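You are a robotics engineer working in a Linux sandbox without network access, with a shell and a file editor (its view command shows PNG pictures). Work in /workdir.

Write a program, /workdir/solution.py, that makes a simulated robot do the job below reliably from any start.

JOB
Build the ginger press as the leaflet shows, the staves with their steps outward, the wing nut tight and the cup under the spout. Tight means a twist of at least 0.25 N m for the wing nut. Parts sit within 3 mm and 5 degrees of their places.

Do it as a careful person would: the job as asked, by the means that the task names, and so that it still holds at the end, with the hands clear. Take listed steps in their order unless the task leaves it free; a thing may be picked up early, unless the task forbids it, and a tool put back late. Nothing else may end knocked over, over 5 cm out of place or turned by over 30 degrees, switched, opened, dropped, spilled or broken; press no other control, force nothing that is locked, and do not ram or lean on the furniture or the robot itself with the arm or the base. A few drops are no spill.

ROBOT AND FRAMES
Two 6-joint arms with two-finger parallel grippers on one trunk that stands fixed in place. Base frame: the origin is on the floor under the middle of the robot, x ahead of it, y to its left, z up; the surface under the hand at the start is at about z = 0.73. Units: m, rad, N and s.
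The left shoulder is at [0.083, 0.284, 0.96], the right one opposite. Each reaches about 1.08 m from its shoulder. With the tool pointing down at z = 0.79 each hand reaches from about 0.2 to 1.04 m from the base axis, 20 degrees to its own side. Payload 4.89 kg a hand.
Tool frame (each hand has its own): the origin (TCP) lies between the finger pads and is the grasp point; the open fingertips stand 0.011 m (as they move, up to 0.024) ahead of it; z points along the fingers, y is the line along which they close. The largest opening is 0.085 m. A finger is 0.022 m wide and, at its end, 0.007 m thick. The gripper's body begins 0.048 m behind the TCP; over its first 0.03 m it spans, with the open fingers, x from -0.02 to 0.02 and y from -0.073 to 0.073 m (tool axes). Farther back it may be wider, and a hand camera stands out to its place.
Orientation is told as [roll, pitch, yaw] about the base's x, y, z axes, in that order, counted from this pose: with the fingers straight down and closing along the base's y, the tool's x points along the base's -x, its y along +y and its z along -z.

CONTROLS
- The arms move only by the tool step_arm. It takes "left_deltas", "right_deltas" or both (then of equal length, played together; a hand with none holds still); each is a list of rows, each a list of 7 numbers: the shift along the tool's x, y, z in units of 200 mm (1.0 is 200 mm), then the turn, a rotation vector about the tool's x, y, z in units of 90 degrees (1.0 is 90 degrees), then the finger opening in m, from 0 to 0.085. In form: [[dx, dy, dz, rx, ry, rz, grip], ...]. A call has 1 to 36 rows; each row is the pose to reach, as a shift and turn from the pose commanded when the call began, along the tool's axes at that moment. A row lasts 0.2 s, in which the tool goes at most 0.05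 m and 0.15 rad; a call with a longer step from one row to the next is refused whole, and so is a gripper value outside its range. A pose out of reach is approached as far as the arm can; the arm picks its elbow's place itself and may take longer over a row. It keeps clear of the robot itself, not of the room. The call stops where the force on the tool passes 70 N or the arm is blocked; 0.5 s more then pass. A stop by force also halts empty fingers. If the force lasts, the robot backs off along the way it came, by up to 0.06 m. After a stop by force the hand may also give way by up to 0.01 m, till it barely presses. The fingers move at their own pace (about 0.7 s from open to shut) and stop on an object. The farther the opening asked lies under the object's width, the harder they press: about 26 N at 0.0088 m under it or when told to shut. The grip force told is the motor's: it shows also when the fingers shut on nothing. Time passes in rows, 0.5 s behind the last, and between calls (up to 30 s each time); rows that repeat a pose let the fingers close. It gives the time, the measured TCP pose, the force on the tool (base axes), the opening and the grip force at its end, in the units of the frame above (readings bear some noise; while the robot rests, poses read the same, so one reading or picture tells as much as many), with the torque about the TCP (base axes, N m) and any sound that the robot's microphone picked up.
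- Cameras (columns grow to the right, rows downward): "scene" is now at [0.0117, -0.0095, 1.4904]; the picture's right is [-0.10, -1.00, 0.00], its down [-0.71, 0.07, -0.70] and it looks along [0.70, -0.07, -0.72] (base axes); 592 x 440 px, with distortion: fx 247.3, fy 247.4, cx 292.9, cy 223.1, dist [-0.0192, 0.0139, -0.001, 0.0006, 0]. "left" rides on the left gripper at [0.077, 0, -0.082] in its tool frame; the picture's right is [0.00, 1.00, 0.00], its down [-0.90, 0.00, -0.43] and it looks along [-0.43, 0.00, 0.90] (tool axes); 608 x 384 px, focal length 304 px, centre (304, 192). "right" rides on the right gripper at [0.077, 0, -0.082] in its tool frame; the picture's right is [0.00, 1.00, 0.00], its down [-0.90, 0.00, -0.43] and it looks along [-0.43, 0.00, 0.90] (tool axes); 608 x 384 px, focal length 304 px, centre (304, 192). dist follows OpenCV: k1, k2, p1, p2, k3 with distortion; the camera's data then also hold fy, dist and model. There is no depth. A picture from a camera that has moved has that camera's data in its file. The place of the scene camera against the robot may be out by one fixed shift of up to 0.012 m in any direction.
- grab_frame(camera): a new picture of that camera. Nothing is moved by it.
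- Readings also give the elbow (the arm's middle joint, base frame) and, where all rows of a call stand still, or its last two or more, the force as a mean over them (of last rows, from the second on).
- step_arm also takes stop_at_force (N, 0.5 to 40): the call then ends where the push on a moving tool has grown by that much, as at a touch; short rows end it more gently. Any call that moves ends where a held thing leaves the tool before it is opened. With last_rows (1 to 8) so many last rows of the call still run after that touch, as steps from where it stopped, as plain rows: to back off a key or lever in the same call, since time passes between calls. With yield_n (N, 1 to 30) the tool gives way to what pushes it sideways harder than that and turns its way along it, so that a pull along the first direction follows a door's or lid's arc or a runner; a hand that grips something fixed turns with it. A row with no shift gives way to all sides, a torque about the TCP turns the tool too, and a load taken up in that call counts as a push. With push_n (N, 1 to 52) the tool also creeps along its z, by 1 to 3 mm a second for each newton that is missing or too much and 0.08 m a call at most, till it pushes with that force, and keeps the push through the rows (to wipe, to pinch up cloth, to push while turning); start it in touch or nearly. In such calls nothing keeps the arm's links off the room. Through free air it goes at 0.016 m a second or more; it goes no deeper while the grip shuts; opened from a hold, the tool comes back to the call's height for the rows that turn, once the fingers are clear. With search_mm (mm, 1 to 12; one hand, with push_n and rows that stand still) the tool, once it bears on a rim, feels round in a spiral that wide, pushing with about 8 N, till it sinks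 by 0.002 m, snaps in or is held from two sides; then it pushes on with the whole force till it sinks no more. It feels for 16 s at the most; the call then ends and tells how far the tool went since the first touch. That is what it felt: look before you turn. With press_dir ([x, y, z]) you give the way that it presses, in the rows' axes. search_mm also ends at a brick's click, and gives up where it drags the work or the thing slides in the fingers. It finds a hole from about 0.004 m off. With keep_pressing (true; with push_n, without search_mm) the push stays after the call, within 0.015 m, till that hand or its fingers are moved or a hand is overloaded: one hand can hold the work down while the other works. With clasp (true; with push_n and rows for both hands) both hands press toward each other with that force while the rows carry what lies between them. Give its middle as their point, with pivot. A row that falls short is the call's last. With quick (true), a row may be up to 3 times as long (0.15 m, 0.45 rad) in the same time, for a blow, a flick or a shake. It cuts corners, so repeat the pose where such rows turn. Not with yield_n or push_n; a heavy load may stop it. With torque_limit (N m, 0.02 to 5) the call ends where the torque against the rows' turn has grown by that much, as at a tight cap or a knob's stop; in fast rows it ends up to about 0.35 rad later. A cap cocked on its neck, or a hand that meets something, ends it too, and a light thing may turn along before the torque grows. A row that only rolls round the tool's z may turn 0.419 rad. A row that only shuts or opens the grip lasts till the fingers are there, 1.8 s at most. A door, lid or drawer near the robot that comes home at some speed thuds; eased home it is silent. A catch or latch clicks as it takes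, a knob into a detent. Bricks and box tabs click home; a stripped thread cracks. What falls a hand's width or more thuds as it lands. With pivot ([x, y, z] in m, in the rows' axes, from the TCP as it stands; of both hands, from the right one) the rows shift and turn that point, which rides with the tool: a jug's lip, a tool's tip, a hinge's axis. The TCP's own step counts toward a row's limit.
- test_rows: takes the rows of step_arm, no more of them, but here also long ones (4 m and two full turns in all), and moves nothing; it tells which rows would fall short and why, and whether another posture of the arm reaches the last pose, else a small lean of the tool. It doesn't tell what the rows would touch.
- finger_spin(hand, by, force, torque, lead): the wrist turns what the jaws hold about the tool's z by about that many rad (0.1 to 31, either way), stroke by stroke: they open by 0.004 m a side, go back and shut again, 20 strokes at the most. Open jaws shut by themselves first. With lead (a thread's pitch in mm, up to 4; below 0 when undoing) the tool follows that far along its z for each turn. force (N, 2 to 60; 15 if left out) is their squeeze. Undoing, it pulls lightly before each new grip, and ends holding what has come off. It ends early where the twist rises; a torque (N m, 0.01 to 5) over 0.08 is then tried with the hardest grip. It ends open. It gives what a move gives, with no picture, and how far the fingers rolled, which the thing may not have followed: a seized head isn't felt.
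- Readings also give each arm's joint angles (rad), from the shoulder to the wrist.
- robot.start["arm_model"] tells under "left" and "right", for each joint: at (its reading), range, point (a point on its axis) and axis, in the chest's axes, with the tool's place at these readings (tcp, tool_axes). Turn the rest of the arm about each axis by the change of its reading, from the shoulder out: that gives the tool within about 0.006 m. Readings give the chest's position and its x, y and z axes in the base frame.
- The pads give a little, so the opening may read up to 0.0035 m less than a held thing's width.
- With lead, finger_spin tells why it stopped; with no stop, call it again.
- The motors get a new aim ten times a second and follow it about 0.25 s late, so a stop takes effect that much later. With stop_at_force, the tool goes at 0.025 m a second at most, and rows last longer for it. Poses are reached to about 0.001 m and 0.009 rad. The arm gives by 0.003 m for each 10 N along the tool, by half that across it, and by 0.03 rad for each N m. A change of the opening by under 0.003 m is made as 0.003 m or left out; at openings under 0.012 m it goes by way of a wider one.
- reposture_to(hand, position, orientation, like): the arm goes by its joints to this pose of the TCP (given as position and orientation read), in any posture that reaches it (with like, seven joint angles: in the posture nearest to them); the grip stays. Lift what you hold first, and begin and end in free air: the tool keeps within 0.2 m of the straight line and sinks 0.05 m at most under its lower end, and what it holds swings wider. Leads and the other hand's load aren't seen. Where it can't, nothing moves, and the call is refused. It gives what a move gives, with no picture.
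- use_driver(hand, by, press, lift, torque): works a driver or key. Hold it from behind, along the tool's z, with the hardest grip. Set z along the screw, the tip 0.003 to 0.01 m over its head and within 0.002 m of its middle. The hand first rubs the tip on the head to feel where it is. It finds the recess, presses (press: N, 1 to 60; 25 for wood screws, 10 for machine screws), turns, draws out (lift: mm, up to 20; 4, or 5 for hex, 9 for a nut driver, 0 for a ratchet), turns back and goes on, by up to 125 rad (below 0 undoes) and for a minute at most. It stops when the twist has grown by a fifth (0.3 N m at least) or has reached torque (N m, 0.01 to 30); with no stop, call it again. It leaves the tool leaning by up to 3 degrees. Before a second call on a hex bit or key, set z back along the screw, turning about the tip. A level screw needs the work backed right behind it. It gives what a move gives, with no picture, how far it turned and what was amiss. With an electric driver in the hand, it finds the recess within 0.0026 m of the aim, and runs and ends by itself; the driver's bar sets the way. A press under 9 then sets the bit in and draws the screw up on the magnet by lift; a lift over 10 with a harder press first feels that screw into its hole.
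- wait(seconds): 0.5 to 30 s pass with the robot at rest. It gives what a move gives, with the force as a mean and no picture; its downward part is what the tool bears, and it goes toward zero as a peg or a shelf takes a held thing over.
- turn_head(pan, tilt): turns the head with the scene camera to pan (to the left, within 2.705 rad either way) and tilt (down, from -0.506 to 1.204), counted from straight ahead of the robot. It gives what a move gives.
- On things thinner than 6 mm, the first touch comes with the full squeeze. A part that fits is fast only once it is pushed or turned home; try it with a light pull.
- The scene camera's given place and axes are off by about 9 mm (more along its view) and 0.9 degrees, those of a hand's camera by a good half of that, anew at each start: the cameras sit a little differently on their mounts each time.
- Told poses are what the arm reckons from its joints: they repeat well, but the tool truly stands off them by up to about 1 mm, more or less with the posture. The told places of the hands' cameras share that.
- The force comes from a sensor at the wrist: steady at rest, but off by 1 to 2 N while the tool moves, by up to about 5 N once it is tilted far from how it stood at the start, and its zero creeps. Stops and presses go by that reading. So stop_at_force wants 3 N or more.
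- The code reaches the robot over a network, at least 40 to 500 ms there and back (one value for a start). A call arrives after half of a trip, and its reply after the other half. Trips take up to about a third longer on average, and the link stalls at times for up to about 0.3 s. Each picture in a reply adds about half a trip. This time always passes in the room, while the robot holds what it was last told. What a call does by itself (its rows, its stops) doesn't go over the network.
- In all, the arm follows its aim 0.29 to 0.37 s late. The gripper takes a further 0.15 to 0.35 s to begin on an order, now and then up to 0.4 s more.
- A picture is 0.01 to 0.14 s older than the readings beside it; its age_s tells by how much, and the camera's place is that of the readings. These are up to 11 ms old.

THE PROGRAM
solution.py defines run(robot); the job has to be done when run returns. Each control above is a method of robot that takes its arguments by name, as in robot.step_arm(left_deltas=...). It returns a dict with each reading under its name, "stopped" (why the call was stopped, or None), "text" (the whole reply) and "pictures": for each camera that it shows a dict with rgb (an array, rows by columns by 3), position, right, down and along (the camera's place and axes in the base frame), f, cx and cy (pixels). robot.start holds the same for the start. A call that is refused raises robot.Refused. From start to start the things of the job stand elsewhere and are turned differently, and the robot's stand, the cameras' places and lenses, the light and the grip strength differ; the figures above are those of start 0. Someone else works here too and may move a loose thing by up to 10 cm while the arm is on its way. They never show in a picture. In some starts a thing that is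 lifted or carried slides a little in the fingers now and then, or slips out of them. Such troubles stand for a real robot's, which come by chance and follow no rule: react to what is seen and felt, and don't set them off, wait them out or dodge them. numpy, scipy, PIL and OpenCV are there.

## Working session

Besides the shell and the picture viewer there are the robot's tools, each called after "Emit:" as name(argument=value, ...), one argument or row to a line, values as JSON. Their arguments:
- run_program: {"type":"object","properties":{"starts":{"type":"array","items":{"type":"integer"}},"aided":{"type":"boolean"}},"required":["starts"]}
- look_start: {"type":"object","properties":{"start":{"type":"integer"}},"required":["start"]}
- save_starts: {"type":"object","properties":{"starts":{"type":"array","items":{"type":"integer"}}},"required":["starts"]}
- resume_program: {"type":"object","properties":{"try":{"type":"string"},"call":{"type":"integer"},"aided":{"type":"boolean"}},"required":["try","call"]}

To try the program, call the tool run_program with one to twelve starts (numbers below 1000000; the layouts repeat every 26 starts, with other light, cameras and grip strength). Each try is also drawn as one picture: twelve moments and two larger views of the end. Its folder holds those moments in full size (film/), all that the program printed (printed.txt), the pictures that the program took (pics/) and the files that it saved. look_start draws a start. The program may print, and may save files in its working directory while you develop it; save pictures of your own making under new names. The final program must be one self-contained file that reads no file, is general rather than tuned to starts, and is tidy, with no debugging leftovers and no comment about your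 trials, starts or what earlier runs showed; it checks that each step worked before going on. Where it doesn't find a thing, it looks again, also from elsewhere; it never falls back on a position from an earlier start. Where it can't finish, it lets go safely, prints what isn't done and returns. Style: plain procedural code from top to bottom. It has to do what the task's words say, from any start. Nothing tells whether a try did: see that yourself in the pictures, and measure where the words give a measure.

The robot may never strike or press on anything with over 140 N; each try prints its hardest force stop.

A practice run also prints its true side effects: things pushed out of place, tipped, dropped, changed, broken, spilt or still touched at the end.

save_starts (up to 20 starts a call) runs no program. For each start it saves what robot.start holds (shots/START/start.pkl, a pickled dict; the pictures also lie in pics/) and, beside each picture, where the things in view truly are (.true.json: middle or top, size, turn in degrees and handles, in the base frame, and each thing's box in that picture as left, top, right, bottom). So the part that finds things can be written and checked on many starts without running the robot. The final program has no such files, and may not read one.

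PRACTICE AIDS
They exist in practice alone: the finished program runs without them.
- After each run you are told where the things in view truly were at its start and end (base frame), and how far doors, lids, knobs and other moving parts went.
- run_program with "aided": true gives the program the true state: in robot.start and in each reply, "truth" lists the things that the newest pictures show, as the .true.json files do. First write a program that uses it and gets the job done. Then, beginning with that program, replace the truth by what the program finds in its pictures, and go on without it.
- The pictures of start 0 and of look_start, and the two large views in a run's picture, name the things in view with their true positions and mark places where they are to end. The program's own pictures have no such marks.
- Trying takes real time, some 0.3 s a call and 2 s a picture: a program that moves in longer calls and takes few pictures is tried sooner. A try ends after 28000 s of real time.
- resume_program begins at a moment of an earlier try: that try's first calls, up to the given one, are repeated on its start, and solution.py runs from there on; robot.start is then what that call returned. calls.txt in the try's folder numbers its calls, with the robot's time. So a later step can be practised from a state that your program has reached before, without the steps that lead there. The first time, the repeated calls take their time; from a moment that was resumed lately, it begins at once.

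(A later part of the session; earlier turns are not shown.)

```bash
cd /workdir; cat src/p5_press.py
```

```text
# ---------------------------------------------------------------- finding the press, calibrating the cameras

def take_view(job, hand):
    picture = job["robot"].grab_frame(camera=hand)["pictures"][hand]
    rgb = picture["rgb"].astype(np.float32)
    told = shifted(camera_of(picture), job["offset"][hand])
    return dict(hand=hand, told=told, camera=told @ job["mount"][hand], rgb=rgb,
                told_f=picture["f"], f=picture["f"] * job["zoom"][hand],
                centre=np.array([picture["cx"], picture["cy"]]) - 0.5,
                light=(rgb / max(np.percentile(rgb, 70), 1)) ** 2.2,
                hands=[hand_at(job["tool"][side], job["width"][side]) for side in HANDS])


def viewpoint(job, hand, target, heading, slant, roll, reach, suits=lambda pose: True):
    """The free tool pose nearest to the wished-for look at target that has it in plain sight; None if there is none."""
    changes = np.mgrid[-7:9, -2:4, -4:5, 0:4].reshape(4, -1).T
    changes = changes[np.argsort(np.abs(changes) @ (1.0, 0.8, 0.7, 0.75), kind="stable")]
    things = room(job)
    blockers = [item for item in things if gap(item["model"]["solids"], carry(inverse(item["pose"]), [target]))[0] > 0.008]
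    for turn, more_slant, more_roll, more_reach in changes * (22.5 * DEG, 10 * DEG, 35 * DEG, 0.03):
        if not -0.01 < slant + more_slant < 76 * DEG:
            continue
        pose = looking(target, heading + turn, slant + more_slant, roll + more_roll, reach + more_reach)
        eye = carry(pose, CAMERA_AT)
        if (reachable(hand, pose, 0.012) and -pose[2, 2] > 0.35 and first_hit(blockers, eye, (target - eye)[None])[0] > 1
                and headroom(job, hand, pose, things, 0.02) >= 0.02 and arm_is_clear(hand, pose, things, 0.02)
                and suits(pose)):
            return pose
    return None


def scene_from_above(picture, z, xs, ys):
    """The scene picture as a map of the level z, with the table's grey made white."""
    lens = np.array([[picture["f"], 0, picture["cx"] - 0.5], [0, picture.get("fy", picture["f"]), picture["cy"] - 0.5],
                     [0, 0, 1]])
    grid = np.stack(np.meshgrid(xs, ys, [z], indexing="ij"), -1).reshape(-1, 3)
    pixels = cv2.projectPoints(carry(inverse(camera_of(picture)), grid), np.zeros(3), np.zeros(3), lens,
                               np.array(picture.get("dist", np.zeros(5)), float))[0]
    top = sample(picture["rgb"].astype(np.float32), pixels.reshape(len(xs), len(ys), 2))
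    return top / np.median(top.reshape(-1, 3), 0)


def spot_press(picture, table_z):
    """The press's rough pose from the scene picture, by the red tray round the grey disc; None if it doesn't show."""
    xs, ys = np.arange(0.5, 1.15, 0.002), np.arange(-0.5, 0.5, 0.002)

    def redness(z):
        top = scene_from_above(picture, z, xs, ys)
        return np.clip((top[..., 0] - top[..., 1:].max(2)) / (top.max(2) + 0.1) * 2 - 0.3, 0, 1)

    radius = np.hypot(*np.mgrid[-35:36, -35:36]) * 0.002
    tray, disc = (radius > 0.053) & (radius < 0.065), radius < 0.048
    score = cv2.filter2D(redness(table_z + TABLE_BELOW_DISC), -1, tray / tray.sum() - disc / disc.sum())
    row, column = np.unravel_index(score.argmax(), score.shape)
    if score.max() < 0.3:
        return None
    base, tail = redness(table_z + 0.006), np.mgrid[-0.066:0.067:0.006, -0.131:-0.07:0.006, 0:1].reshape(3, -1).T
    poses = [flat(xs[row], ys[column], table_z + TABLE_BELOW_DISC, yaw) for yaw in np.arange(-180, 180, 3) * DEG]
    return max(poses, key=lambda pose: sample(base, ((carry(pose, tail)[:, :2] - (xs[0], ys[0])) / 0.002)[:, ::-1]).mean())


def slot_pose(number):
    return flat(0, 0, 0, 36 * DEG * number) @ flat(SLOT_CIRCLE, 0, 0)


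def disc_edges():
    """Points on the rims of the disc and its slots, each with a tangent that has the bright disc on its left."""
    rows = []
    for number in range(10):
        slot = slot_pose(number)
        for share in (-0.55, -0.18, 0.18, 0.55):
            for side in (1, -1):
                rows.append([*carry(slot, (side * 0.006, share * 0.00875, 0)), *(-side * slot[:3, 1])])
                rows.append([*carry(slot, (share * 0.006, side * 0.00875, 0)), *(side * slot[:3, 0])])
    for angle in np.arange(80) * 4.5 * DEG:
        rows.append([DISC_RADIUS * np.cos(angle), DISC_RADIUS * np.sin(angle), 0, -np.sin(angle), np.cos(angle), 0])
    return np.array(rows)


DISC_EDGES = disc_edges()


def locate_disc(view, press):
    """The picture's best match for the slotted disc near where press puts it, as the pixels of DISC_EDGES."""
    bright, best = cv2.GaussianBlur(np.sqrt(view["rgb"][..., 1]), (0, 0), 1.2), (-np.inf, None)
    for yaw in np.arange(-12, 13, 4) * DEG:
        pose = press @ flat(0, 0, 0, yaw)
        points = carry(pose, DISC_EDGES[:, :3])
        pixels, normals = project(view, points), picture_normals(view, points, DISC_EDGES[:, 3:] @ pose[:3, :3].T)
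        middle = np.round(pixels.mean(0))
        for scale in (0.9, 0.95, 1.0, 1.05, 1.1):
            kernel, spots = np.zeros((241, 241), np.float32), (pixels - middle) * scale
            for side in (1, -1):
                cells = np.clip(np.round(spots + 120 - side * 1.7 * normals).astype(int), 0, 240)
                np.add.at(kernel, (cells[:, 1], cells[:, 0]), side)
            _, score, _, spot = cv2.minMaxLoc(cv2.filter2D(bright, -1, kernel))
            best = max(best, (score, spots + spot), key=lambda entry: entry[0])
    return best[1]


def match_disc(view, press, reach, blockers):
    """Pairs the disc's edge points with edges in the picture: the points, their targets, normals and weights."""
    points = carry(press, DISC_EDGES[:, :3])
    pixels, normals = project(view, points), picture_normals(view, points, DISC_EDGES[:, 3:] @ press[:3, :3].T)
    offsets, weights = find_edges(view["light"][..., 1], pixels, normals, reach, falling=True)
    return DISC_EDGES[:, :3], pixels + offsets[:, None] * normals, normals, weights * in_sight(view, points, blockers)


def remounted(view, mount, zoom):
    return dict(view, camera=view["told"] @ mount, f=view["told_f"] * zoom)


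def fit_mount(views, press):
    """Fits the press's pose and one camera's mounting and zoom to its pictures; gives each one's share of edges found."""
    def unpack(x):
        return press @ flat(*x[:4]), [remounted(view, frame(x[4:7], x[7:10]), 1 + x[10]) for view in views]

    def rough_misfit(x):
        pose, turned = unpack(x)
        return np.concatenate([(project(view, carry(pose, DISC_EDGES[:, :3])) - view["disc"]).ravel() for view in turned])

    def misfit(x):
        pose, turned = unpack(x)
        return np.concatenate([dot(project(view, carry(pose, points)) - targets, normals)
                               for view, (points, targets, normals, _) in zip(turned, matches)])

    spread, x = [0.05, 0.05, 0.01, 0.2, 0.004, 0.004, 0.008, 0.01, 0.01, 0.01, 0.004], np.zeros(11)
    for scale in (10, 3, 1.5):
        x = solve(rough_misfit, 0.02, spread, x, scale)
    for reach in (4, 3, 2, 2):
        pose, turned = unpack(x)
        matches = [match_disc(view, pose, reach, [thing(SPINDLE, pose)]) for view in turned]
        weights = np.concatenate([match[3] for match in matches])
        x = solve(misfit, weights, spread, x, reach / 5)
    found = (weights * (np.abs(misfit(x)) < 0.8)).reshape(len(views), -1).mean(1)
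    return unpack(x)[0], frame(x[4:7], x[7:10]), 1 + x[10], found


def set_press(job, pose):
    job["press"], job["table z"] = pose, pose[2, 3] - TABLE_BELOW_DISC
    job["fixtures"].update(press=thing(PRESS, pose), spindle=thing(SPINDLE, pose),
                           table=thing(TABLE, flat(pose[0, 3], pose[1, 3], job["table z"])))


def room_in_front(picture, press):
    """How far the table's front edge lies from the press, by the step in brightness between the top and the floor."""
    ahead = np.arange(0.15, 0.45, 0.004)
    top = scene_from_above(picture, press[2, 3] - TABLE_BELOW_DISC, press[0, 3] - ahead, np.arange(-0.3, 0.3, 0.01))
    shades = np.median(top.mean(2), axis=1)
    return ahead[np.argmax(shades[:-4] - shades[4:])]


def find_press(job):
    """Spots the press with the scene camera; if it doesn't show, parks the hands and turns the head."""
    robot, picture = job["robot"], job["robot"].start["pictures"]["scene"]
    press = spot_press(picture, job["table z"])
    for pan in (0.0, 0.3, -0.3):
        if press is None:
            for hand in HANDS:
                go(job, hand, parked(hand))
            note(job, robot.turn_head(pan=pan, tilt=0.75))
            picture = robot.grab_frame(camera="scene")["pictures"]["scene"]
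            press = spot_press(picture, job["table z"])
    if press is None:
        raise Setback("the press's base wasn't found")
    set_press(job, press)
    job["room in front"] = room_in_front(picture, press)


def calibrate(job, hand, first):
    """Looks at the disc from several sides, to learn where the press stands and how this hand's camera is mounted.

    The first hand sets the press's pose; the second one's readings are shifted to agree with it.
    """
    views, press, side = [], job["press"], HANDS[hand]
    for turn, slant, roll, aside in ((0, 25, 0, 0), (-60, 45, -20, 0.14), (0, 25, 90, 0), (60, 50, 20, -0.14), (0, 10, -80, 0),
                                     (0, 45, 0, 0), (30, 25, 45, 0), (-30, 25, -45, 0)):
        heading = bearing(hand, press[:3, 3]) + turn * DEG * side
        target = carry(flat(*press[:3, 3], heading), (0, aside * side, 0))
        pose = viewpoint(job, hand, target, heading, slant * DEG, roll * DEG * side, 0.24)
        if pose is None:
            continue
        go(job, hand, pose)
        view = take_view(job, hand)
        views.append(dict(view, disc=locate_disc(view, press)))
        press, job["mount"][hand], job["zoom"][hand], found = fit_mount(views, job["press"])
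        if (found > 0.5).sum() >= 5:
            if first:
                set_press(job, press)
            else:
                job["offset"][hand] = job["press"][:3, 3] - press[:3, 3]
                job["aim"][hand] = shifted(job["aim"][hand], job["offset"][hand])
                note(job, job["reply"])
            return
    raise Setback("the %s camera didn't make the slotted disc out" % hand)
```

```bash
cd /workdir; cat src/p6_see.py
```

```text
# ---------------------------------------------------------------- finding the parts

LYING = (0.015, 0.015, 0.0003, 0.003, 0.003, 0.3)
FALLEN = (0.005, 0.005, 0.005, 0.15, 0.15, 0.15)
MAP_STEP = 0.002


def uncovered(view, things):
    """A mask of the pixels that show neither the hands nor any of the things."""
    height, width = view["rgb"].shape[:2]
    rays = rays_through(view, np.mgrid[1.5:height:4, 1.5:width:4].reshape(2, -1).T[:, ::-1])
    eye = view["camera"][:3, 3]
    free = np.isinf(first_hit(view["hands"], eye, rays, 0.003)) & np.isinf(first_hit(things, eye, rays, 0.004))
    return cv2.resize(np.float32(free).reshape(height // 4, width // 4), (width, height))


def table_map(job, view, z, things):
    """The picture as a map of the level z round the press: the grid, its log brightness and where that is to be seen."""
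    xs, ys = job["press"][0, 3] + np.arange(-0.36, 0.42, MAP_STEP), np.arange(-0.8, 0.8, MAP_STEP)
    grid = np.stack(np.meshgrid(xs, ys, [z], indexing="ij"), -1)[:, :, 0]
    pixels = np.clip(project(view, grid.reshape(-1, 3)), -10, 2000).reshape(len(xs), len(ys), 2)
    free = uncovered(view, things)
    free[[0, -1]], free[:, [0, -1]] = 0, 0
    return grid, sample(np.log(view["rgb"].mean(2) + 10), pixels), np.float32(sample(free, pixels) > 0.9)


def standing(job, *without):
    """The things that may hide a part."""
    return room(job, job["fixtures"]["table"], *without)


def find_leaflet(job, views):
    """Places the leaflet by its white lower edge; None if that doesn't show."""
    maps = [table_map(job, view, job["table z"], [job["fixtures"]["press"], job["fixtures"]["spindle"]]) for view in views]
    grid, steps, seen = maps[0][0], 0, 0
    for _, brightness, free in maps:
        free = free * np.roll(free, 3, 0) * np.roll(free, -3, 0)
        steps, seen = steps + np.clip(np.roll(brightness, -2, 0) - np.roll(brightness, 3, 0), 0, 0.25) * free, seen + free
    edge = np.float32((steps - 0.1 * seen) / (seen + 0.5))
    edge[grid[..., 0] < job["press"][0, 3] + 0.09] = 0
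    best = (0.0, None)
    for yaw in np.arange(-30, 30.1, 1.0) * DEG:
        kernel = np.zeros((141, 281), np.float32)
        along = np.arange(-130, 131)
        rows, columns = np.round([70 - along * np.sin(yaw), 140 + along * np.cos(yaw)]).astype(int)
        kernel[rows, columns] = np.where(np.abs(along) * MAP_STEP < 0.21, 1, -1)
        _, score, _, (column, row) = cv2.minMaxLoc(cv2.filter2D(edge, -1, kernel, borderType=cv2.BORDER_CONSTANT))
        best = max(best, (score, flat(*grid[row, column], yaw)), key=lambda entry: entry[0])
    return best[1] if best[0] > 6 else None


def patch_guesses(job, view, model, colour, ways, turns, things):
    """Poses for the patches of the colour that are about the model's size: for each way to lie, the turns that suit best."""
    mask = colour_mask(view, colour)
    patches = cv2.morphologyEx(np.uint8(mask * uncovered(view, things) > 0.5), cv2.MORPH_CLOSE, np.ones((3, 3)))
    _, _, stats, centres = cv2.connectedComponentsWithStats(patches)
    guesses = []
    for area, centre in zip(stats[1:, 4], centres[1:]):
        spot = on_level(view, centre, job["table z"] + model["middle"][2])[0]
        size = model["radius"] * view["f"] / ((spot - view["camera"][:3, 3]) @ view["camera"][:3, 2])
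        if not (0.15 * size ** 2 < area < 5 * size ** 2 and np.all(np.abs(spot[:2] - (job["press"][0, 3], 0)) < (0.4, 0.8))):
            continue
        sight = window(view, thing(model, frame(spot - model["middle"])), things, mask)
        for number, way in enumerate(ways):
            spot = on_level(view, centre, job["table z"] + carry(way, model["middle"])[2])[0]
            options = [thing(model, flat(spot[0], spot[1], job["table z"], yaw) @ way)
                       for yaw in np.arange(0, 360 / (turns if number == 0 else 1), 15) * DEG]
            scores = np.array([overlap(view, item, *sight)[0] for item in options])
            guesses += [options[k] for k in np.argsort(-scores)[:2] if scores[k] > 0.3]
    return guesses


def ring_guesses(job, view, name, things, rise=0.0):
    """Poses for a hoop where the picture shows a circle of its size, turned so that its ears lie on edges."""
    model, z = KINDS[name]["model"], job["table z"] + rise
    grid, brightness, free = table_map(job, view, z + model["high"][2], things)
    slope = cv2.Sobel(brightness, cv2.CV_32F, 0, 1) + 1j * cv2.Sobel(brightness, cv2.CV_32F, 1, 0)
    lines = slope ** 2 / (np.abs(slope) ** 2 + 0.2) * free
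    offsets = np.mgrid[-30:31, -30:31] * MAP_STEP
    band = np.abs(np.hypot(*offsets) - model["high"][1] + 0.0023) < 0.004
    kernel = np.exp(2j * np.arctan2(offsets[1], offsets[0])) * band / band.sum()
    score = sum(cv2.filter2D(np.float32(pick(lines)), -1, np.float32(pick(kernel))) for pick in (np.real, np.imag))
    ears = model["edges"][(np.abs(model["edges"][:, 0]) > model["high"][1] + 0.003) & (model["edges"][:, 8] > 0)]
    guesses = []
    for _ in range(3):
        _, peak, _, (column, row) = cv2.minMaxLoc(score)
        if peak < 0.2:
            break
        score[max(row - 10, 0):row + 11, max(column - 10, 0):column + 11] = 0
        poses = [flat(*grid[row, column, :2], z, yaw) for yaw in np.arange(0, 180, 3) * DEG]
        strengths = []
        for pose in poses:
            cells = (carry(pose, ears[:, :3])[:, :2] - grid[0, 0, :2]) / MAP_STEP
            found = sample(np.float32(np.dstack([lines.real, lines.imag])), cells[:, ::-1]) @ (1, 1j)
            strengths.append(np.real(found / (ears[:, 9:12] @ pose[:2, :3].T @ (1, 1j)) ** 2).mean())
        guesses.append(thing(model, poses[np.argmax(strengths)]))
    return guesses


def hoop_evidence(views, item, blockers, dark, share):
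    """How sure a hoop is, by the share of its edges found; on the table its top must also be as dark or bright as it should."""
    share *= 1.4 if dark else 1.15
    if item.get("state") in ("held", "placed"):
        return share
    angles = np.arange(40) * 9 * DEG
    top = np.c_[np.cos(angles), np.sin(angles), 0 * angles] * (item["model"]["high"][1] - 0.0023) + 0.014 * UP
    top, shades = carry(item["pose"], top), []
    for view in views:
        seen = top[in_sight(view, top, blockers)]
        if len(seen):
            shades.extend(sample(view["light"][..., 1], project(view, seen)))
    return share if len(shades) > 12 and (np.median(shades) < 0.16) == dark else 0.0


def turn_of_ears(views, hoop, blockers):
    """The turn about its axis that lays the hoop's ears best on the pictures' edges."""
    edges = hoop["model"]["edges"]
    ears = dict(hoop["model"], edges=edges[np.abs(edges[:, 0]) > hoop["model"]["high"][1] + 0.002])

    def score(turn):
        total = -4 * abs(turn)
        for view in views:
            _, pixels, normals, _ = visible_edges(view, thing(ears, hoop["pose"] @ flat(0, 0, 0, turn)), blockers)
            reach = max(1.2, 0.0012 * view["f"] / norm(middle_of(hoop) - view["camera"][:3, 3]))
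            if len(pixels):
                offsets, weights = find_edges(view["light"], pixels, normals, reach)
                total += (weights * (np.abs(offsets) < reach) - 0.35).sum()
        return total

    return max(np.arange(-24, 25, 2) * DEG, key=score)


def right_way_round(views, cup, blockers):
    """The cup as posed or end for end, whichever suits the pictures: only at its open end does the rim outshine the inside."""
    height, votes = cup["model"]["high"][2], 0.0
    for view in views:
        facing = unit(view["camera"][:3, 3] - middle_of(cup)) @ cup["pose"][:3, 2]
        rim, inside = (carry(cup["pose"], np.c_[circle(radius), np.full(32, height * (facing > 0))]) for radius in (0.0228, 0.0195))
        seen = in_sight(view, rim, blockers) & in_sight(view, inside, blockers)
        if abs(facing) > 0.3 and seen.sum() > 16:
            rim, inside = (sample(view["rgb"], project(view, points[seen])).max(1) + 8 for points in (rim, inside))
            votes += np.sign(facing) * np.clip(np.median(np.log(rim / inside)) - 0.2, -0.2, 0.2)
    return cup if votes >= 0 else dict(cup, pose=cup["pose"] @ frame(height * UP, (np.pi, 0, 0)))


def judge(views, name, item, blockers, spread=LYING, axes=None, reaches=(7, 4, 2.5, 1.5)):
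    """Fits a part to the pictures from a guess. Gives its pose and how sure that is, from 0 to about 1."""
    colour = KINDS[name]["colour"]
    item, share = fit_pose(views, item, blockers, spread, colour, axes, reaches)
    if name == "cup":
        item = right_way_round(views, item, blockers)
    if colour is not None:
        return item["pose"], float(np.sqrt(share * evidence(views, item, blockers, colour)))
    turn = turn_of_ears(views, item, blockers) if share > 0.25 else 0.0
    if abs(turn) > 3 * DEG:
        turned = dict(item, pose=item["pose"] @ flat(0, 0, 0, turn))
        item, share = fit_pose(views, turned, blockers, spread, None, axes, (2.5, 1.5))
    return item["pose"], hoop_evidence(views, item, blockers, name == "wide hoop", share)


def search(job, views, name, *without):
    """All poses at which the pictures show an unknown part of this kind, the surest first."""
    sort, things, found = KINDS[name], standing(job, *without), []
    for view in views:
        if sort["colour"] is None:
            guesses = ring_guesses(job, view, name, things)
        else:
            guesses = patch_guesses(job, view, sort["model"], sort["colour"], sort["rests"], sort["turns"], things)
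        for item in guesses:
            showing = [other for other in views if in_sight(other, middle_of(item)[None], things)[0] or other is view]
            item = fit_pose([view], item, things, LYING, sort["colour"], reaches=(7, 4))[0]
            pose, sureness = judge(showing, name, item, things)
            if sureness > 0.5 and distance(thing(sort["model"], pose), things, 0.0) > -0.003:
                found.append((sureness, pose))
    kept = []
    for _, pose in sorted(found, key=lambda entry: -entry[0]):
        item = thing(sort["model"], pose)
        if distance(item, kept, 0.0) > -0.001 and all(norm(middle_of(item) - middle_of(other)) > 0.008 for other in kept):
            kept.append(item)
    return [item["pose"] for item in kept]


def rack_with(holes):
    """The model of the rack with staves in these holes, their steps along its x."""
    return body(*RACK["solids"], *[solid for hole in holes for solid in stave(pose=RACK_HOLES[hole], step=0.003)])


def beside_rack(job):
    return [item for item in standing(job) if item["model"] is not RACK and "hole" not in item]


def set_rack(job, pose):
    job["fixtures"]["rack"] = thing(RACK, pose)
    for item in job["parts"]:
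        if "hole" in item:
            item.update(pose=pose @ RACK_HOLES[item["hole"]], state="loose")


def find_rack(job, views, holes):
    """The pose of the rack that has staves in these holes; None if it doesn't show."""
    model, things, found = rack_with(holes), beside_rack(job), []
    for view in views:
        for item in patch_guesses(job, view, model, RACK_COLOUR, rests(model, (0, 0)), 2, things)[:2]:
            item = fit_pose([view], item, things, LYING, RACK_COLOUR, reaches=(24, 12, 6))[0]
            showing = [other for other in views if in_sight(other, middle_of(item)[None], things)[0] or other is view]
            found.append((evidence(showing, item, things, RACK_COLOUR), item, showing))
    if not found:
        return None
    _, item, showing = max(found, key=lambda entry: entry[0])
    item = fit_pose(showing, item, things, LYING, RACK_COLOUR)[0]
    if evidence(showing, item, things, RACK_COLOUR) < 0.7:
        return None
    fits = [fit_pose(showing, thing(model, item["pose"] @ flat(0, 0, 0, yaw)), things, LYING, reaches=(2.5, 1.5))
            for yaw in (0, np.pi)]
    return max(fits, key=lambda fit: fit[1])[0]["pose"]


def votes(view, name, things, points):
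    """For each point: 1 where the picture shows the part's colour and no known thing explains it, -1 where it shows another."""
    mask, eye = colour_mask(view, KINDS[name]["colour"])[1::2, 1::2], view["camera"][:3, 3]
    rays = rays_through(view, np.mgrid[1:2 * mask.shape[0]:2, 1:2 * mask.shape[1]:2].reshape(2, -1).T[:, ::-1])
    depths = np.array([first_hit([item], eye, rays, 0.0015) for item in things])
    shades, explained = np.log(view["rgb"][1::2, 1::2].reshape(-1, 3) + 15), np.zeros(len(rays))
    for number, item in enumerate(things):
        own = (depths.argmin(0) == number) & np.isfinite(depths[number])
        if own.any():
            unlike = np.linalg.norm(shades[own] - np.median(shades[own], 0), axis=1)
            explained[own] = 1 if item["model"] is LEAFLET or item.get("name") == name else np.clip(2.5 - unlike / 0.2, 0, 1)
    depth = np.minimum(np.minimum(depths.min(0), first_hit(view["hands"], eye, rays, 0.003)), 9)
    layers = np.dstack([mask * (2 - explained.reshape(mask.shape)) - 1, depth.reshape(mask.shape)])
    cells = np.floor(project(view, points) / 2).astype(int)
    inside = np.all((cells >= 0) & (cells < mask.shape[::-1]), axis=1)
    vote, depth = layers[cells[:, 1] * inside, cells[:, 0] * inside].T
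    return vote * inside * ((points - eye) @ view["camera"][:3, 2] < depth)


def carved_guesses(job, views, name, things, spot):
    """Poses in which the part would fill the lumps of its colour that the pictures agree on round the spot."""
    model, step, random = KINDS[name]["model"], 0.003, np.random.default_rng(0)
    corner = np.array([spot[0] - 0.18, spot[1] - 0.18, job["table z"] + 0.001])
    cells = np.mgrid[0:120, 0:120, 0:60]
    space = sum(votes(view, name, things, corner + step * cells.reshape(3, -1).T) for view in views)
    space = space.reshape(cells.shape[1:])
    lumps, count = ndimage.label(ndimage.gaussian_filter(space, 0.7) > max(1.3, 0.4 * len(views)))
    sizes, guesses = ndimage.sum(space, lumps, np.arange(1, count + 1)), []
    for lump in [k + 1 for k in np.argsort(-sizes)[:4] if sizes[k] > 60]:
        turns = Rotation.random(1500, random)
        middles = np.tile(cells[:, lumps == lump].mean(1), (1500, 1))
        for spread in (0.2, 0.12, 0.07, 0.04, 0.0):
            points = middles[:, None] + filling(name) @ turns.as_matrix().transpose(0, 2, 1) / step
            scores = ndimage.map_coordinates(space, points.reshape(-1, 3).T, order=1, cval=-2).reshape(len(middles), -1)
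            best = np.repeat(np.argsort(-scores.mean(1))[:20], 30)
            turns = Rotation.from_rotvec(random.normal(0, spread, (600, 3))) * turns[best]
            middles = middles[best] + random.normal(0, 8 * spread, (600, 3))
        guesses.append(frame(corner + step * middles[0], turns[0].as_rotvec()) @ frame(-model["middle"]))
    return guesses


def levelled(job, name, guess):
    """The pose nearest to the guess in which the part lies level on the table or on the rack."""
    sort = KINDS[name]
    turn, rest = min(((pose @ inverse(rest), rest) for pose in variants(name, guess) for rest in sort["rests"]),
                     key=lambda entry: tilt_of(entry[0]))
    x, y, z = carry(guess, sort["model"]["middle"]) - carry(rest, sort["model"]["middle"])
    return flat(x, y, job["table z"] + RACK["high"][2] * (z > job["table z"] + RACK["high"][2] / 2), yaw_of(turn)) @ rest


def could_lie(job, item, pose):
    """Whether the part would touch something at this pose, yet lie in nothing but the rack's holes or the disc's slots."""
    posed, things = thing(item["model"], pose), room(job, item)
    fits_hole = item["name"] == "stave" and abs(pose[2, 2]) > 0.85
    solid = [other for other in things if not (fits_hole and (other["model"] is RACK or other["model"] is PRESS))]
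    return distance(posed, things, 0.005) < 0.004 and distance(posed, solid, 0.0) > -0.004


def identify(job, views, item, guesses):
    """The best fit of the part, lying in any way, near one of the guessed poses: its pose and how sure that is."""
    name, things = item["name"], standing(job, item)
    rough = [judge(views, name, dict(item, pose=guess), things, FALLEN) for guess in guesses]
    fits = []
    for guess, _ in sorted(rough, key=lambda fit: -fit[1])[:2]:
        for swap in lookalikes(name):
            for start, spread, bonus in ((guess @ swap, FALLEN, 0.0), (levelled(job, name, guess @ swap), LYING, 0.05)):
                pose, sureness = judge(views, name, dict(item, pose=start), things, spread)
                if could_lie(job, item, pose):
                    fits.append((pose, sureness + bonus))
    say("    identify", name, len(guesses), sorted([round(fit[1], 2) for fit in fits])[::-1][:6])
    return max(fits, key=lambda fit: fit[1], default=(None, 0.0))


def search_round(job, views, item, spot, guesses):
    """Looks in pictures from several sides for a part that may have fallen on or against something near the spot."""
    things = standing(job, item)
    if KINDS[item["name"]]["colour"] is None:
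        found = [guess["pose"] for view in views for rise in (0, 0.012, 0.025)
                 for guess in ring_guesses(job, view, item["name"], things, rise)]
    else:
        found = carved_guesses(job, views, item["name"], things, spot)
    pose, sureness = identify(job, views, item, guesses + found)
    item.update(dict(pose=pose, state="loose") if sureness > 0.55 else dict(state="lost"))
    say("  search_round", item["name"], item["state"], round(sureness, 2), pose is not None and (middle_of(dict(item, pose=pose)).round(4).tolist(), pose[2, :3].round(2).tolist(), round(yaw_of(pose) / DEG)))


def bare_table(job, views):
    """Spots in front of and beside the press that have nothing round them but bare table and known things."""
    seen, strange = 0, 0
    for view in views:
        grid, brightness, free = table_map(job, view, job["table z"], standing(job))
        seen, strange = seen + free, strange + free * (np.abs(brightness - np.median(brightness[free > 0])) > 0.7)
    clutter = cv2.morphologyEx(np.uint8(strange > 0.7 * seen), cv2.MORPH_OPEN, np.ones((9, 9)))
    bare = cv2.distanceTransform(1 - clutter, cv2.DIST_L2, 3) * MAP_STEP > 0.06
    bare &= (inland(job, grid[..., 0]) > 0.065) & (grid[..., 0] < job["press"][0, 3] + 0.095) & (np.abs(grid[..., 1]) < 0.36)
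    return grid[4::10, ::10][bare[4::10, ::10]]


def survey(job, hand, twist=0.0):
    """Pictures of this hand's half of the table; twist turns the viewpoints, to see it from elsewhere."""
    (x, y), side, views = job["press"][:2, 3], HANDS[hand], []
    for spot, heading, slant, roll, reach in (((x + 0.15, y), -65, 30, -45, 0.42), ((x + 0.1, 0.36 * side), 0, 15, 0, 0.4),
                                              ((x - 0.12, 0.36 * side), 0, 5, 0, 0.4), ((x - 0.15, 0.06 * side), -20, 10, 0, 0.36)):
        pose = viewpoint(job, hand, np.array([*spot, job["table z"]]), heading * DEG * side + twist,
                         slant * DEG + abs(twist) / 3, roll * DEG * side, reach)
        if pose is not None:
            go(job, hand, pose)
            views.append(take_view(job, hand))
    return views


def parts_in(job, state):
    return [item for item in job["parts"] if item["state"] == state]


def take_stock(job, views):
    """Checks the loose parts against new pictures, and looks on the table in them for the lost ones."""
    if any("hole" in item for item in parts_in(job, "lost")):
        rack = find_rack(job, views, [item["hole"] for item in job["parts"] if "hole" in item])
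        if rack is not None:
            set_rack(job, rack)
    for item in parts_in(job, "loose"):
        things, points = standing(job, item), carry(item["pose"], item["model"]["points"])
        showing = [view for view in views if "hole" not in item and in_sight(view, points, things).mean() > 0.8]
        if showing and judge(showing, item["name"], item, things)[1] < 0.35:
            item["state"] = "lost"
    for name in KINDS:
        missing = [item for item in parts_in(job, "lost") if item["name"] == name and "hole" not in item]
        for item, pose in zip(missing, search(job, views, name) if missing else ()):
            item.update(pose=pose, state="loose")


def look_at(job, spot, turn, slant, reach):
    """A picture of the spot, from the nearer hand if it can, turned aside from its bearing; none if neither can."""
    for hand in sorted(HANDS, key=lambda side: -spot[1] * HANDS[side]):
        job["grip"][hand] = FULL_OPENING
        pose = viewpoint(job, hand, spot, bearing(hand, spot) + turn * DEG, slant * DEG, 0.0, reach)
        if pose is not None:
            go(job, hand, pose)
            return [take_view(job, hand)]
    return []


def look_round(job, item, spot):
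    """Looks for a lost part round the spot, from more and more sides."""
    spot, views = np.array([*spot[:2], job["table z"] + 0.02]), []
    for turn, slant in ((0, 15), (-60, 35), (60, 35), (0, 45), (-110, 30), (110, 30)):
        if item["state"] == "lost":
            views += look_at(job, spot, turn, slant, 0.32)
            take_stock(job, views[-2:])
        if item["state"] == "lost" and "hole" not in item and len(views) >= 3:
            search_round(job, views, item, spot, [item["goal"]] if "goal" in item else [])


def inspect(job, item):
    """Looks closely at a part from three sides, to make sure how it lies and which way round."""
    spot = middle_of(item)
    views = [view for turn, slant in ((-65, 50), (0, 20), (65, 50)) for view in look_at(job, spot, turn, slant, 0.19)]
    if len(views) > 1:
        search_round(job, views, item, spot, [item["pose"]])


def look_for_lost(job):
    """Looks for the lost parts: first round where they were last, then over the whole table and from other sides."""
    missing = [item for item in parts_in(job, "lost") if item["pose"] is not None]
    for item in missing:
        look_round(job, item, middle_of(item))
    for twist in (0, 40 * DEG, -40 * DEG):
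        for hand in HANDS:
            if parts_in(job, "lost"):
                job["grip"][hand] = FULL_OPENING
                take_stock(job, survey(job, hand, twist))
    for item in parts_in(job, "lost"):
        for aside in (0, 0.2, -0.2):
            look_round(job, item, job["press"][:3, 3] + (-0.08, aside, 0))
    if parts_in(job, "lost"):
        raise Unfinished("not found: " + ", ".join(sorted({item["name"] for item in parts_in(job, "lost")})))
    for item in missing:
        if "hole" not in item:
            inspect(job, item)
    if parts_in(job, "lost"):
        raise Setback("what was seen from afar is another thing")


def get_bearings(job):
    """Finds the press, calibrates both hand cameras on it and finds the leaflet, the rack and all parts."""
    find_press(job)
    ahead = flat(job["press"][0, 3], 0, job["table z"])
    job["fixtures"].update(unexplored=thing(body(box(-0.4, 0.4, -0.8, 0.8, 0, 0.09, step=1)), ahead),
                           leaflet=thing(body(box(0.18, 0.4, -0.8, 0.8, 0, 0.3, step=1)), ahead))
    views = []
    for hand in HANDS:
        calibrate(job, hand, first=not views)
        views += survey(job, hand)
    del job["fixtures"]["unexplored"]
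    leaflet = find_leaflet(job, views)
    if leaflet is not None:
        job["fixtures"]["leaflet"] = thing(LEAFLET, leaflet)
    take_stock(job, views)
    look_for_lost(job)
    job["bare spots"] = bare_table(job, views)
```

```bash
cd /workdir; cat src/p7_plan.py
```

```text
# ---------------------------------------------------------------- planning

HOVER, SHUT = 0.05, 0.003
LEAST_CLEARANCE, AMPLE_CLEARANCE = 0.0012, 0.006


def variants(name, pose):
    """All poses in which the part looks as it does at this one."""
    turns = KINDS[name]["turns"]
    return np.array([pose @ flat(0, 0, 0, 2 * np.pi * k / turns) for k in range(turns)])


def seat(name, pose, way, entry=0.0, drops=(0.0015,), on_press=True):
    """A place for a part.

    way: offsets from it that lead there, the first in free air. entry: the height over it at which the part
    enters a narrow opening. drops: heights over it from which the part may be let go.
    """
    return dict(name=name, poses=variants(name, pose), way=[np.array(offset, float) for offset in way], entry=entry,
                drops=drops, on_press=on_press)


def press_seats(press):
    """The parts' places, in the leaflet's order."""
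    def stacked(name, z):
        return seat(name, press @ flat(0, 0, z, 90 * DEG), [UP * (SPINDLE_TOP - z + 0.008)], SPINDLE_TOP - z, (0.0015, 0.006))

    seats = [stacked("puck", 0.0), stacked("puck", 0.02)]
    seats += [seat("stave", press @ slot_pose(number) @ flat(0, 0, -SLOT_DEPTH), [UP * 0.088], SLOT_DEPTH, (0.0015, 0.006, 0.0085, 0.0105))
              for number in (9, 0, 8, 1, 2, 7, 3, 6, 4, 5)]
    seats += [seat("wide hoop", press @ flat(0, 0, 0, 90 * DEG), [UP * 0.122, UP * 0.074], 0.044, (0.002, 0.005)),
              seat("narrow hoop", press @ flat(0, 0, 0.044, 90 * DEG), [UP * 0.078, UP * 0.03], 0.02)]
    seats += [stacked("plate", 0.04), stacked("block", 0.068), stacked("washer", 0.0843)]
    nut = seat("wing nut", press @ flat(0, 0, NUT_START), [UP * 0.012], SPINDLE_TOP - NUT_START, (-0.001,))
    seats += [dict(nut, poses=np.array([press @ flat(0, 0, NUT_START, yaw) for yaw in np.arange(0, 360, 10) * DEG]))]
    out = -0.05 * press[:3, 1]
    return seats + [seat("cup", press @ frame(CUP_REST), [out + UP * 0.05, out + UP * 0.007, UP * 0.007], 0.0035)]


@lru_cache(maxsize=None)
def holds(name):
    """All ways to hold a part: the tool's poses in the part's frame, the widths between the pads and the costs."""
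    rows = []
    for point, axis, width, cost in KINDS[name]["grips"]:
        for sign in (1,) if KINDS[name]["turns"] == ROUND and not axis[2] else (1, -1):
            closing, ahead = sign * np.array(axis, float), np.array([0, 1.0, 0]) if axis[2] else -UP
            square = frame(point)
            square[:3, :3] = np.c_[np.cross(closing, ahead), closing, ahead]
            for angle in np.arange(0, 360, 15) * DEG:
                for aside in (0, 0.006, -0.006):
                    grasp = square @ frame(turn=(0, angle, 0)) @ frame((aside, 0, 0.004 - fingertip(width)))
                    behind_fingers = carry(inverse(grasp), KINDS[name]["model"]["middle"])[0] < -0.045
                    rows.append((grasp, width, cost + 100 * abs(aside) + 1.0 * behind_fingers))
    return [np.array(column) for column in zip(*rows)]


def awkwardness(job, hand, tools, widths, way):
    """The cost of each tool pose for this hand; infinite where it, or the way to it, is out of the question."""
    arms = [posture(hand, tools + frame(offset) - np.eye(4)) for offset in (np.zeros(3), way)]
    spare, roll = np.minimum(*(arm["spare"] for arm in arms)), np.maximum(*(np.abs(arm["roll"]) for arm in arms))
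    rise = tools[..., 2, :]
    lean = np.arccos(np.clip(-rise[..., 2], -1, 1))
    lowest = rise[..., 3] + fingertip(widths) * rise[..., 2] - 0.011 * np.abs(rise[..., 0]) - widths / 2 * np.abs(rise[..., 1])
    possible = ((spare > 0.007) & (spare < 0.5) & (roll < ROLL_LIMIT - 0.15) & (lean < 71 * DEG)
                & (np.abs(rise[..., 1]) < 0.65) & (lowest > job["table z"] + LEAST_CLEARANCE))
    cost = (lean / (40 * DEG)) ** 2 + 25 * np.maximum(0.035 - spare, 0) + 0.1 * roll + 2 * np.abs(rise[..., 1])
    cost += 3.0 * (lean > 62 * DEG)
    return np.where(possible, cost, np.inf)


def sweep(tool, opening, offsets, things, least, limit=AMPLE_CLEARANCE):
    """How near the hand comes to the things along these offsets from a pose; it stops looking once under least."""
    for first, last in zip(offsets, offsets[1:] + offsets[-1:]):
        for offset in np.linspace(first, last, int(norm(last - first) / 0.015) + 1, endpoint=False):
            limit = distance(hand_at(shifted(tool, offset), opening), things, limit)
            if limit < least:
                return limit
    return limit


def tightness(clearance):
    return 0.003 / clearance - 0.003 / AMPLE_CLEARANCE if clearance >= LEAST_CLEARANCE else np.inf


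def openings(width):
    """Openings that let a part of this width in or out, each with its cost."""
    return [(float(np.clip(width + more, 0.0125, FULL_OPENING)), cost) for more, cost in ((0.018, 0), (0.011, 0.15), (0.006, 0.4))]


def is_on_press(job, item):
    points = carry(inverse(job["press"]) @ item["pose"], item["model"]["points"])
    return bool(((np.hypot(*points[:, :2].T) < DISC_RADIUS) & (points[:, 2] > 0)).any())


def way_up(job, item):
    """The lift that frees the part from where it lies: on the press, to over the spindle."""
    lowest = carry(item["pose"], item["model"]["points"])[:, 2].min() - job["press"][2, 3]
    return UP * max(HOVER, is_on_press(job, item) * (SPINDLE_TOP + 0.008 - lowest))


def check_take(job, hand, item, tool, width):
    """The cost for the nearness of other things when the part is taken at this tool pose, and the opening to come with."""
    things, way, best = room(job, item), [np.zeros(3), way_up(job, item)], (np.inf, None)
    closed = sweep(tool, width, way[:1], things, LEAST_CLEARANCE)
    if closed < LEAST_CLEARANCE or sweep(tool, width + 0.004, way[:1], [item], 0.0002, 0.0002) < 0.0002:
        return best
    for opening, cost in openings(width)[:2] if arm_is_clear(hand, tool, things) else ():
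        if cost + tightness(closed) < best[0] and sweep(tool, opening, way, [item], 0.002, 0.002) >= 0.002:
            best = min(best, (cost + tightness(sweep(tool, opening, way, things, LEAST_CLEARANCE, closed)), opening),
                       key=lambda entry: entry[0])
    return best


def check_put(job, hand, item, place, goal, tool, width):
    """The cost for the nearness of other things when the part is put at goal; the height and the opening to let go with."""
    things, best = room(job, item), (np.inf, None)
    for drop in place["drops"]:
        way = [UP * drop] + place["way"][::-1]
        closed = sweep(tool, width, way[:1], things, LEAST_CLEARANCE)
        for opening, cost in openings(width):
            cost += 40 * drop
            if cost + tightness(closed) < best[0]:
                cost += tightness(sweep(tool, opening, way, things, LEAST_CLEARANCE, closed))
                if cost < best[0] and sweep(tool, opening, way, [thing(item["model"], goal)], 0.001, 0.001) >= 0.001:
                    best = (cost, (drop, opening))
    return best if best[1] and arm_is_clear(hand, tool, things) else (np.inf, None)


def cheapest(costs, tables, check, patience=2500):
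    """The cheapest column with one row from each table. An entry's cost grows by what check tells, once it is looked at.

    Gives the total, the column and each table's row with check's details; None if nothing is possible.
    """
    details, totals = {}, costs + sum(table.min(0) for table in tables)
    for _ in range(patience):
        column = int(totals.argmin())
        if np.isinf(totals[column]):
            break
        entries = [(number, int(table[:, column].argmin()), column) for number, table in enumerate(tables)]
        unchecked = [entry for entry in entries if entry not in details]
        if not unchecked:
            return totals[column], column, [(entry[1], details[entry]) for entry in entries]
        number, row, _ = unchecked[0]
        more, details[number, row, column] = check(number, row, column)
        tables[number][row, column] += more
        totals[column] = costs[column] + sum(table[:, column].min() for table in tables)
    return None


def plan(job, item, places, hand=None):
    """The best way for one hand to bring the part to one of the places; None if there is none.

    With a hand given, it is the way for the part as that hand holds it now.
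    """
    if hand is None:
        grasps, widths, costs = holds(item["name"])
        hands = list(HANDS)
    else:
        grasps, widths, costs = inverse(item["in hand"])[None], np.array([item["width"]]), np.zeros(1)
        hands = [hand]
    goals = [(place, pose) for place in places for pose in place["poses"]]
    starts = variants(item["name"], item["pose"])
    tools = [np.array([pose for _, pose in goals])[:, None] @ grasps] + ([starts[:, None] @ grasps] if hand is None else [])
    tables = [np.hstack([awkwardness(job, side, poses, widths, way) for side in hands])
              for poses, way in zip(tools, (places[0]["way"][0], way_up(job, item)))]
    tables[0] += np.array([[place.get("cost", 0.0)] for place, _ in goals])

    def check(table, row, column):
        side, hold = hands[column // len(grasps)], column % len(grasps)
        if table == 0:
            return check_put(job, side, item, *goals[row], tools[0][row, hold], widths[hold])
        return check_take(job, side, item, tools[1][row, hold], widths[hold])

    found = cheapest(np.tile(costs, len(hands)), tables, check)
    if found is None:
        return None
    cost, column, ((row, (drop, release)), *taking) = found
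    hold = column % len(grasps)
    step = dict(item=item, cost=cost, hand=hands[column // len(grasps)], place=goals[row][0], goal=goals[row][1],
                drop=drop, release=release)
    for row, opening in taking:
        step.update(start=starts[row], grasp=grasps[hold], width=widths[hold], opening=opening)
    return step


def handy_spots(job, item):
    """A few spots near both hands where the table is bare and there is room round the part, the handiest first."""
    spots = job["bare spots"]
    points = np.vstack([carry(other["pose"], other["model"]["points"][::5]) for other in standing(job)])
    free = np.array([np.hypot(*(points - spot)[:, :2].T).min() for spot in spots]) - item["model"]["radius"]
    far = np.max([np.linalg.norm(spots - shoulder(hand), axis=1) for hand in HANDS], axis=0)
    costs = (5 * np.maximum(far - 0.85, 0) + 25 * np.maximum(0.05 - free, 0)
             + 14 * np.maximum(0.14 - inland(job, spots[:, 0]), 0))
    chosen = []
    for k in np.argsort(costs):
        if free[k] > 0.015 and len(chosen) < 6 and all(norm(spots[k] - spot) > 0.07 for spot, _ in chosen):
            chosen.append((spots[k], costs[k]))
    return chosen


def table_seats(job, item, rest, heading):
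    """Places on the table for the part to lie in this way; upright, those turned toward the heading are the better.

    Their costs vary a little by chance, so that a place which led nowhere isn't chosen over and over.
    """
    upright, places = rest[2, 2] > 0.99, []
    period = 2 * np.pi / (KINDS[item["name"]]["turns"] if upright else 1)
    for spot, cost in handy_spots(job, item):
        for yaw in np.arange(0, period - 0.01, 30 * DEG):
            extra = upright * 0.4 * abs(wrap(yaw, period)) + job["dice"].uniform(0, 0.5)
            places.append(dict(seat(item["name"], flat(*spot, heading + yaw) @ rest, [UP * 0.04], drops=(0.0,), on_press=False),
                               cost=cost + extra))
    return places


def set_down(job, item, heading, hand=None):
    """A plan that puts the part on the table, as nearly upright as can be; None if there is none."""
    sort = KINDS[item["name"]]
    for rest in sorted(sort["rests"] + sort["tipped"], key=tilt_of):
        places = table_seats(job, item, rest, heading)
        step = plan(job, item, places, hand) if places else None
        if step is not None:
            return dict(step, topples=any(rest is pose for pose in sort["tipped"]))
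    return None


def next_plan(job, place):
    """The plan that brings a part to the place or, where one grip won't do, to a better place on the table.

    A stave that is out of the rack goes before those in it, and must do so if it lies on the press.
    """
    loose = sorted((item for item in parts_in(job, "loose") if item["name"] == place["name"]),
                   key=lambda item: norm(item["pose"][:2, 3] - job["press"][:2, 3]))
    free, racked = [item for item in loose if "hole" not in item], [item for item in loose if "hole" in item]
    if any(is_on_press(job, item) for item in free):
        racked = []
    ready = [item for item in free if tilt_of(item["pose"]) < 1.0]
    for items, direct in ((ready, True), (free, False), (racked[:3], True), (racked[3:], True), (racked, False)):
        steps = [plan(job, item, [place]) if direct else set_down(job, item, yaw_of(place["poses"][0])) for item in items]
        if any(steps):
            return min(filter(None, steps), key=lambda step: step["cost"])
    return None


def roomy_pushes(job, item):
    """Level pushes along which the part would slide freely and stay on the table, those that win most room first."""
    things, points = standing(job, item), carry(item["pose"], item["model"]["points"][::8])
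    clutter = np.vstack([carry(other["pose"], other["model"]["points"][::3]) for other in things])
    clutter = clutter[clutter[:, 2] > job["table z"] + 0.004, :2]
    pushes, from_edge = [], inland(job, points[:, 0].min())
    for angle in np.arange(0, 360, 15) * DEG:
        for length in (0.015, 0.03, 0.045, 0.06, 0.075):
            push = length * level(angle)
            moved = thing(item["model"], shifted(item["pose"], push + 0.002 * UP))
            if from_edge + push[0] < min(from_edge - 0.002, 0.06) or distance(moved, things, 0.0) < -0.001:
                break
            free = np.linalg.norm((points + push)[:, None, :2] - clutter, axis=2).min(1)
            pushes.append((np.minimum(free, 0.05).mean() - 0.1 * length + job["dice"].uniform(0, 0.003), push))
    return [push for _, push in sorted(pushes, key=lambda entry: -entry[0]) if norm(push) > 0.02]


def tips_behind(item, push):
    """Points just behind the part, at the level of its underside, from which a fingertip would push it this way."""
    ahead, side, middle = unit(push), unit(np.cross(UP, push)), middle_of(item)
    points = carry(item["pose"], item["model"]["points"]) - middle
    for aside in (0, 0.6 * (points @ side).max(), 0.6 * (points @ side).min()):
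        strip = points[np.abs(points @ side - aside) < 0.012]
        yield middle + aside * side + ((strip @ ahead).min() - 0.016) * ahead + strip[:, 2].min() * UP


def plan_shove(job, item):
    """A hand and its poses to come down behind the part, push it into the open and go up; None if there is no way."""
    things, lift, pushes = standing(job, item), way_up(job, item), roomy_pushes(job, item)[:30]
    angles = np.mgrid[0:61:15, 0:360:30].reshape(2, -1).T * DEG
    for least, push in product((0.008, 0.002), pushes):
        way = [lift, np.zeros(3), push + 0.008 * unit(push), push + lift]
        for tip, (lean, turn), hand in product(tips_behind(item, push), angles, HANDS):
            tool = leaning(tip + UP * (0.003 + 0.011 * np.sin(lean)), np.arctan2(push[1], push[0]) + turn, lean)
            poses = np.array([shifted(tool @ frame((0, 0, -fingertip(SHUT))), offset) for offset in way])
            if (reachable(hand, poses, 0.008).all() and sweep(poses[1], SHUT, way[1::-1], [item], 0.001, 0.001) >= 0.001
                    and sweep(poses[1], SHUT, way[1:] + way[:2], things, least, least) >= least
                    and distance(hand_at(poses[1], SHUT), [job["fixtures"]["table"]], 0.002) >= 0.002
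                    and all(arm_is_clear(hand, pose, room(job, item)) for pose in poses)):
                return hand, poses
    return None
```

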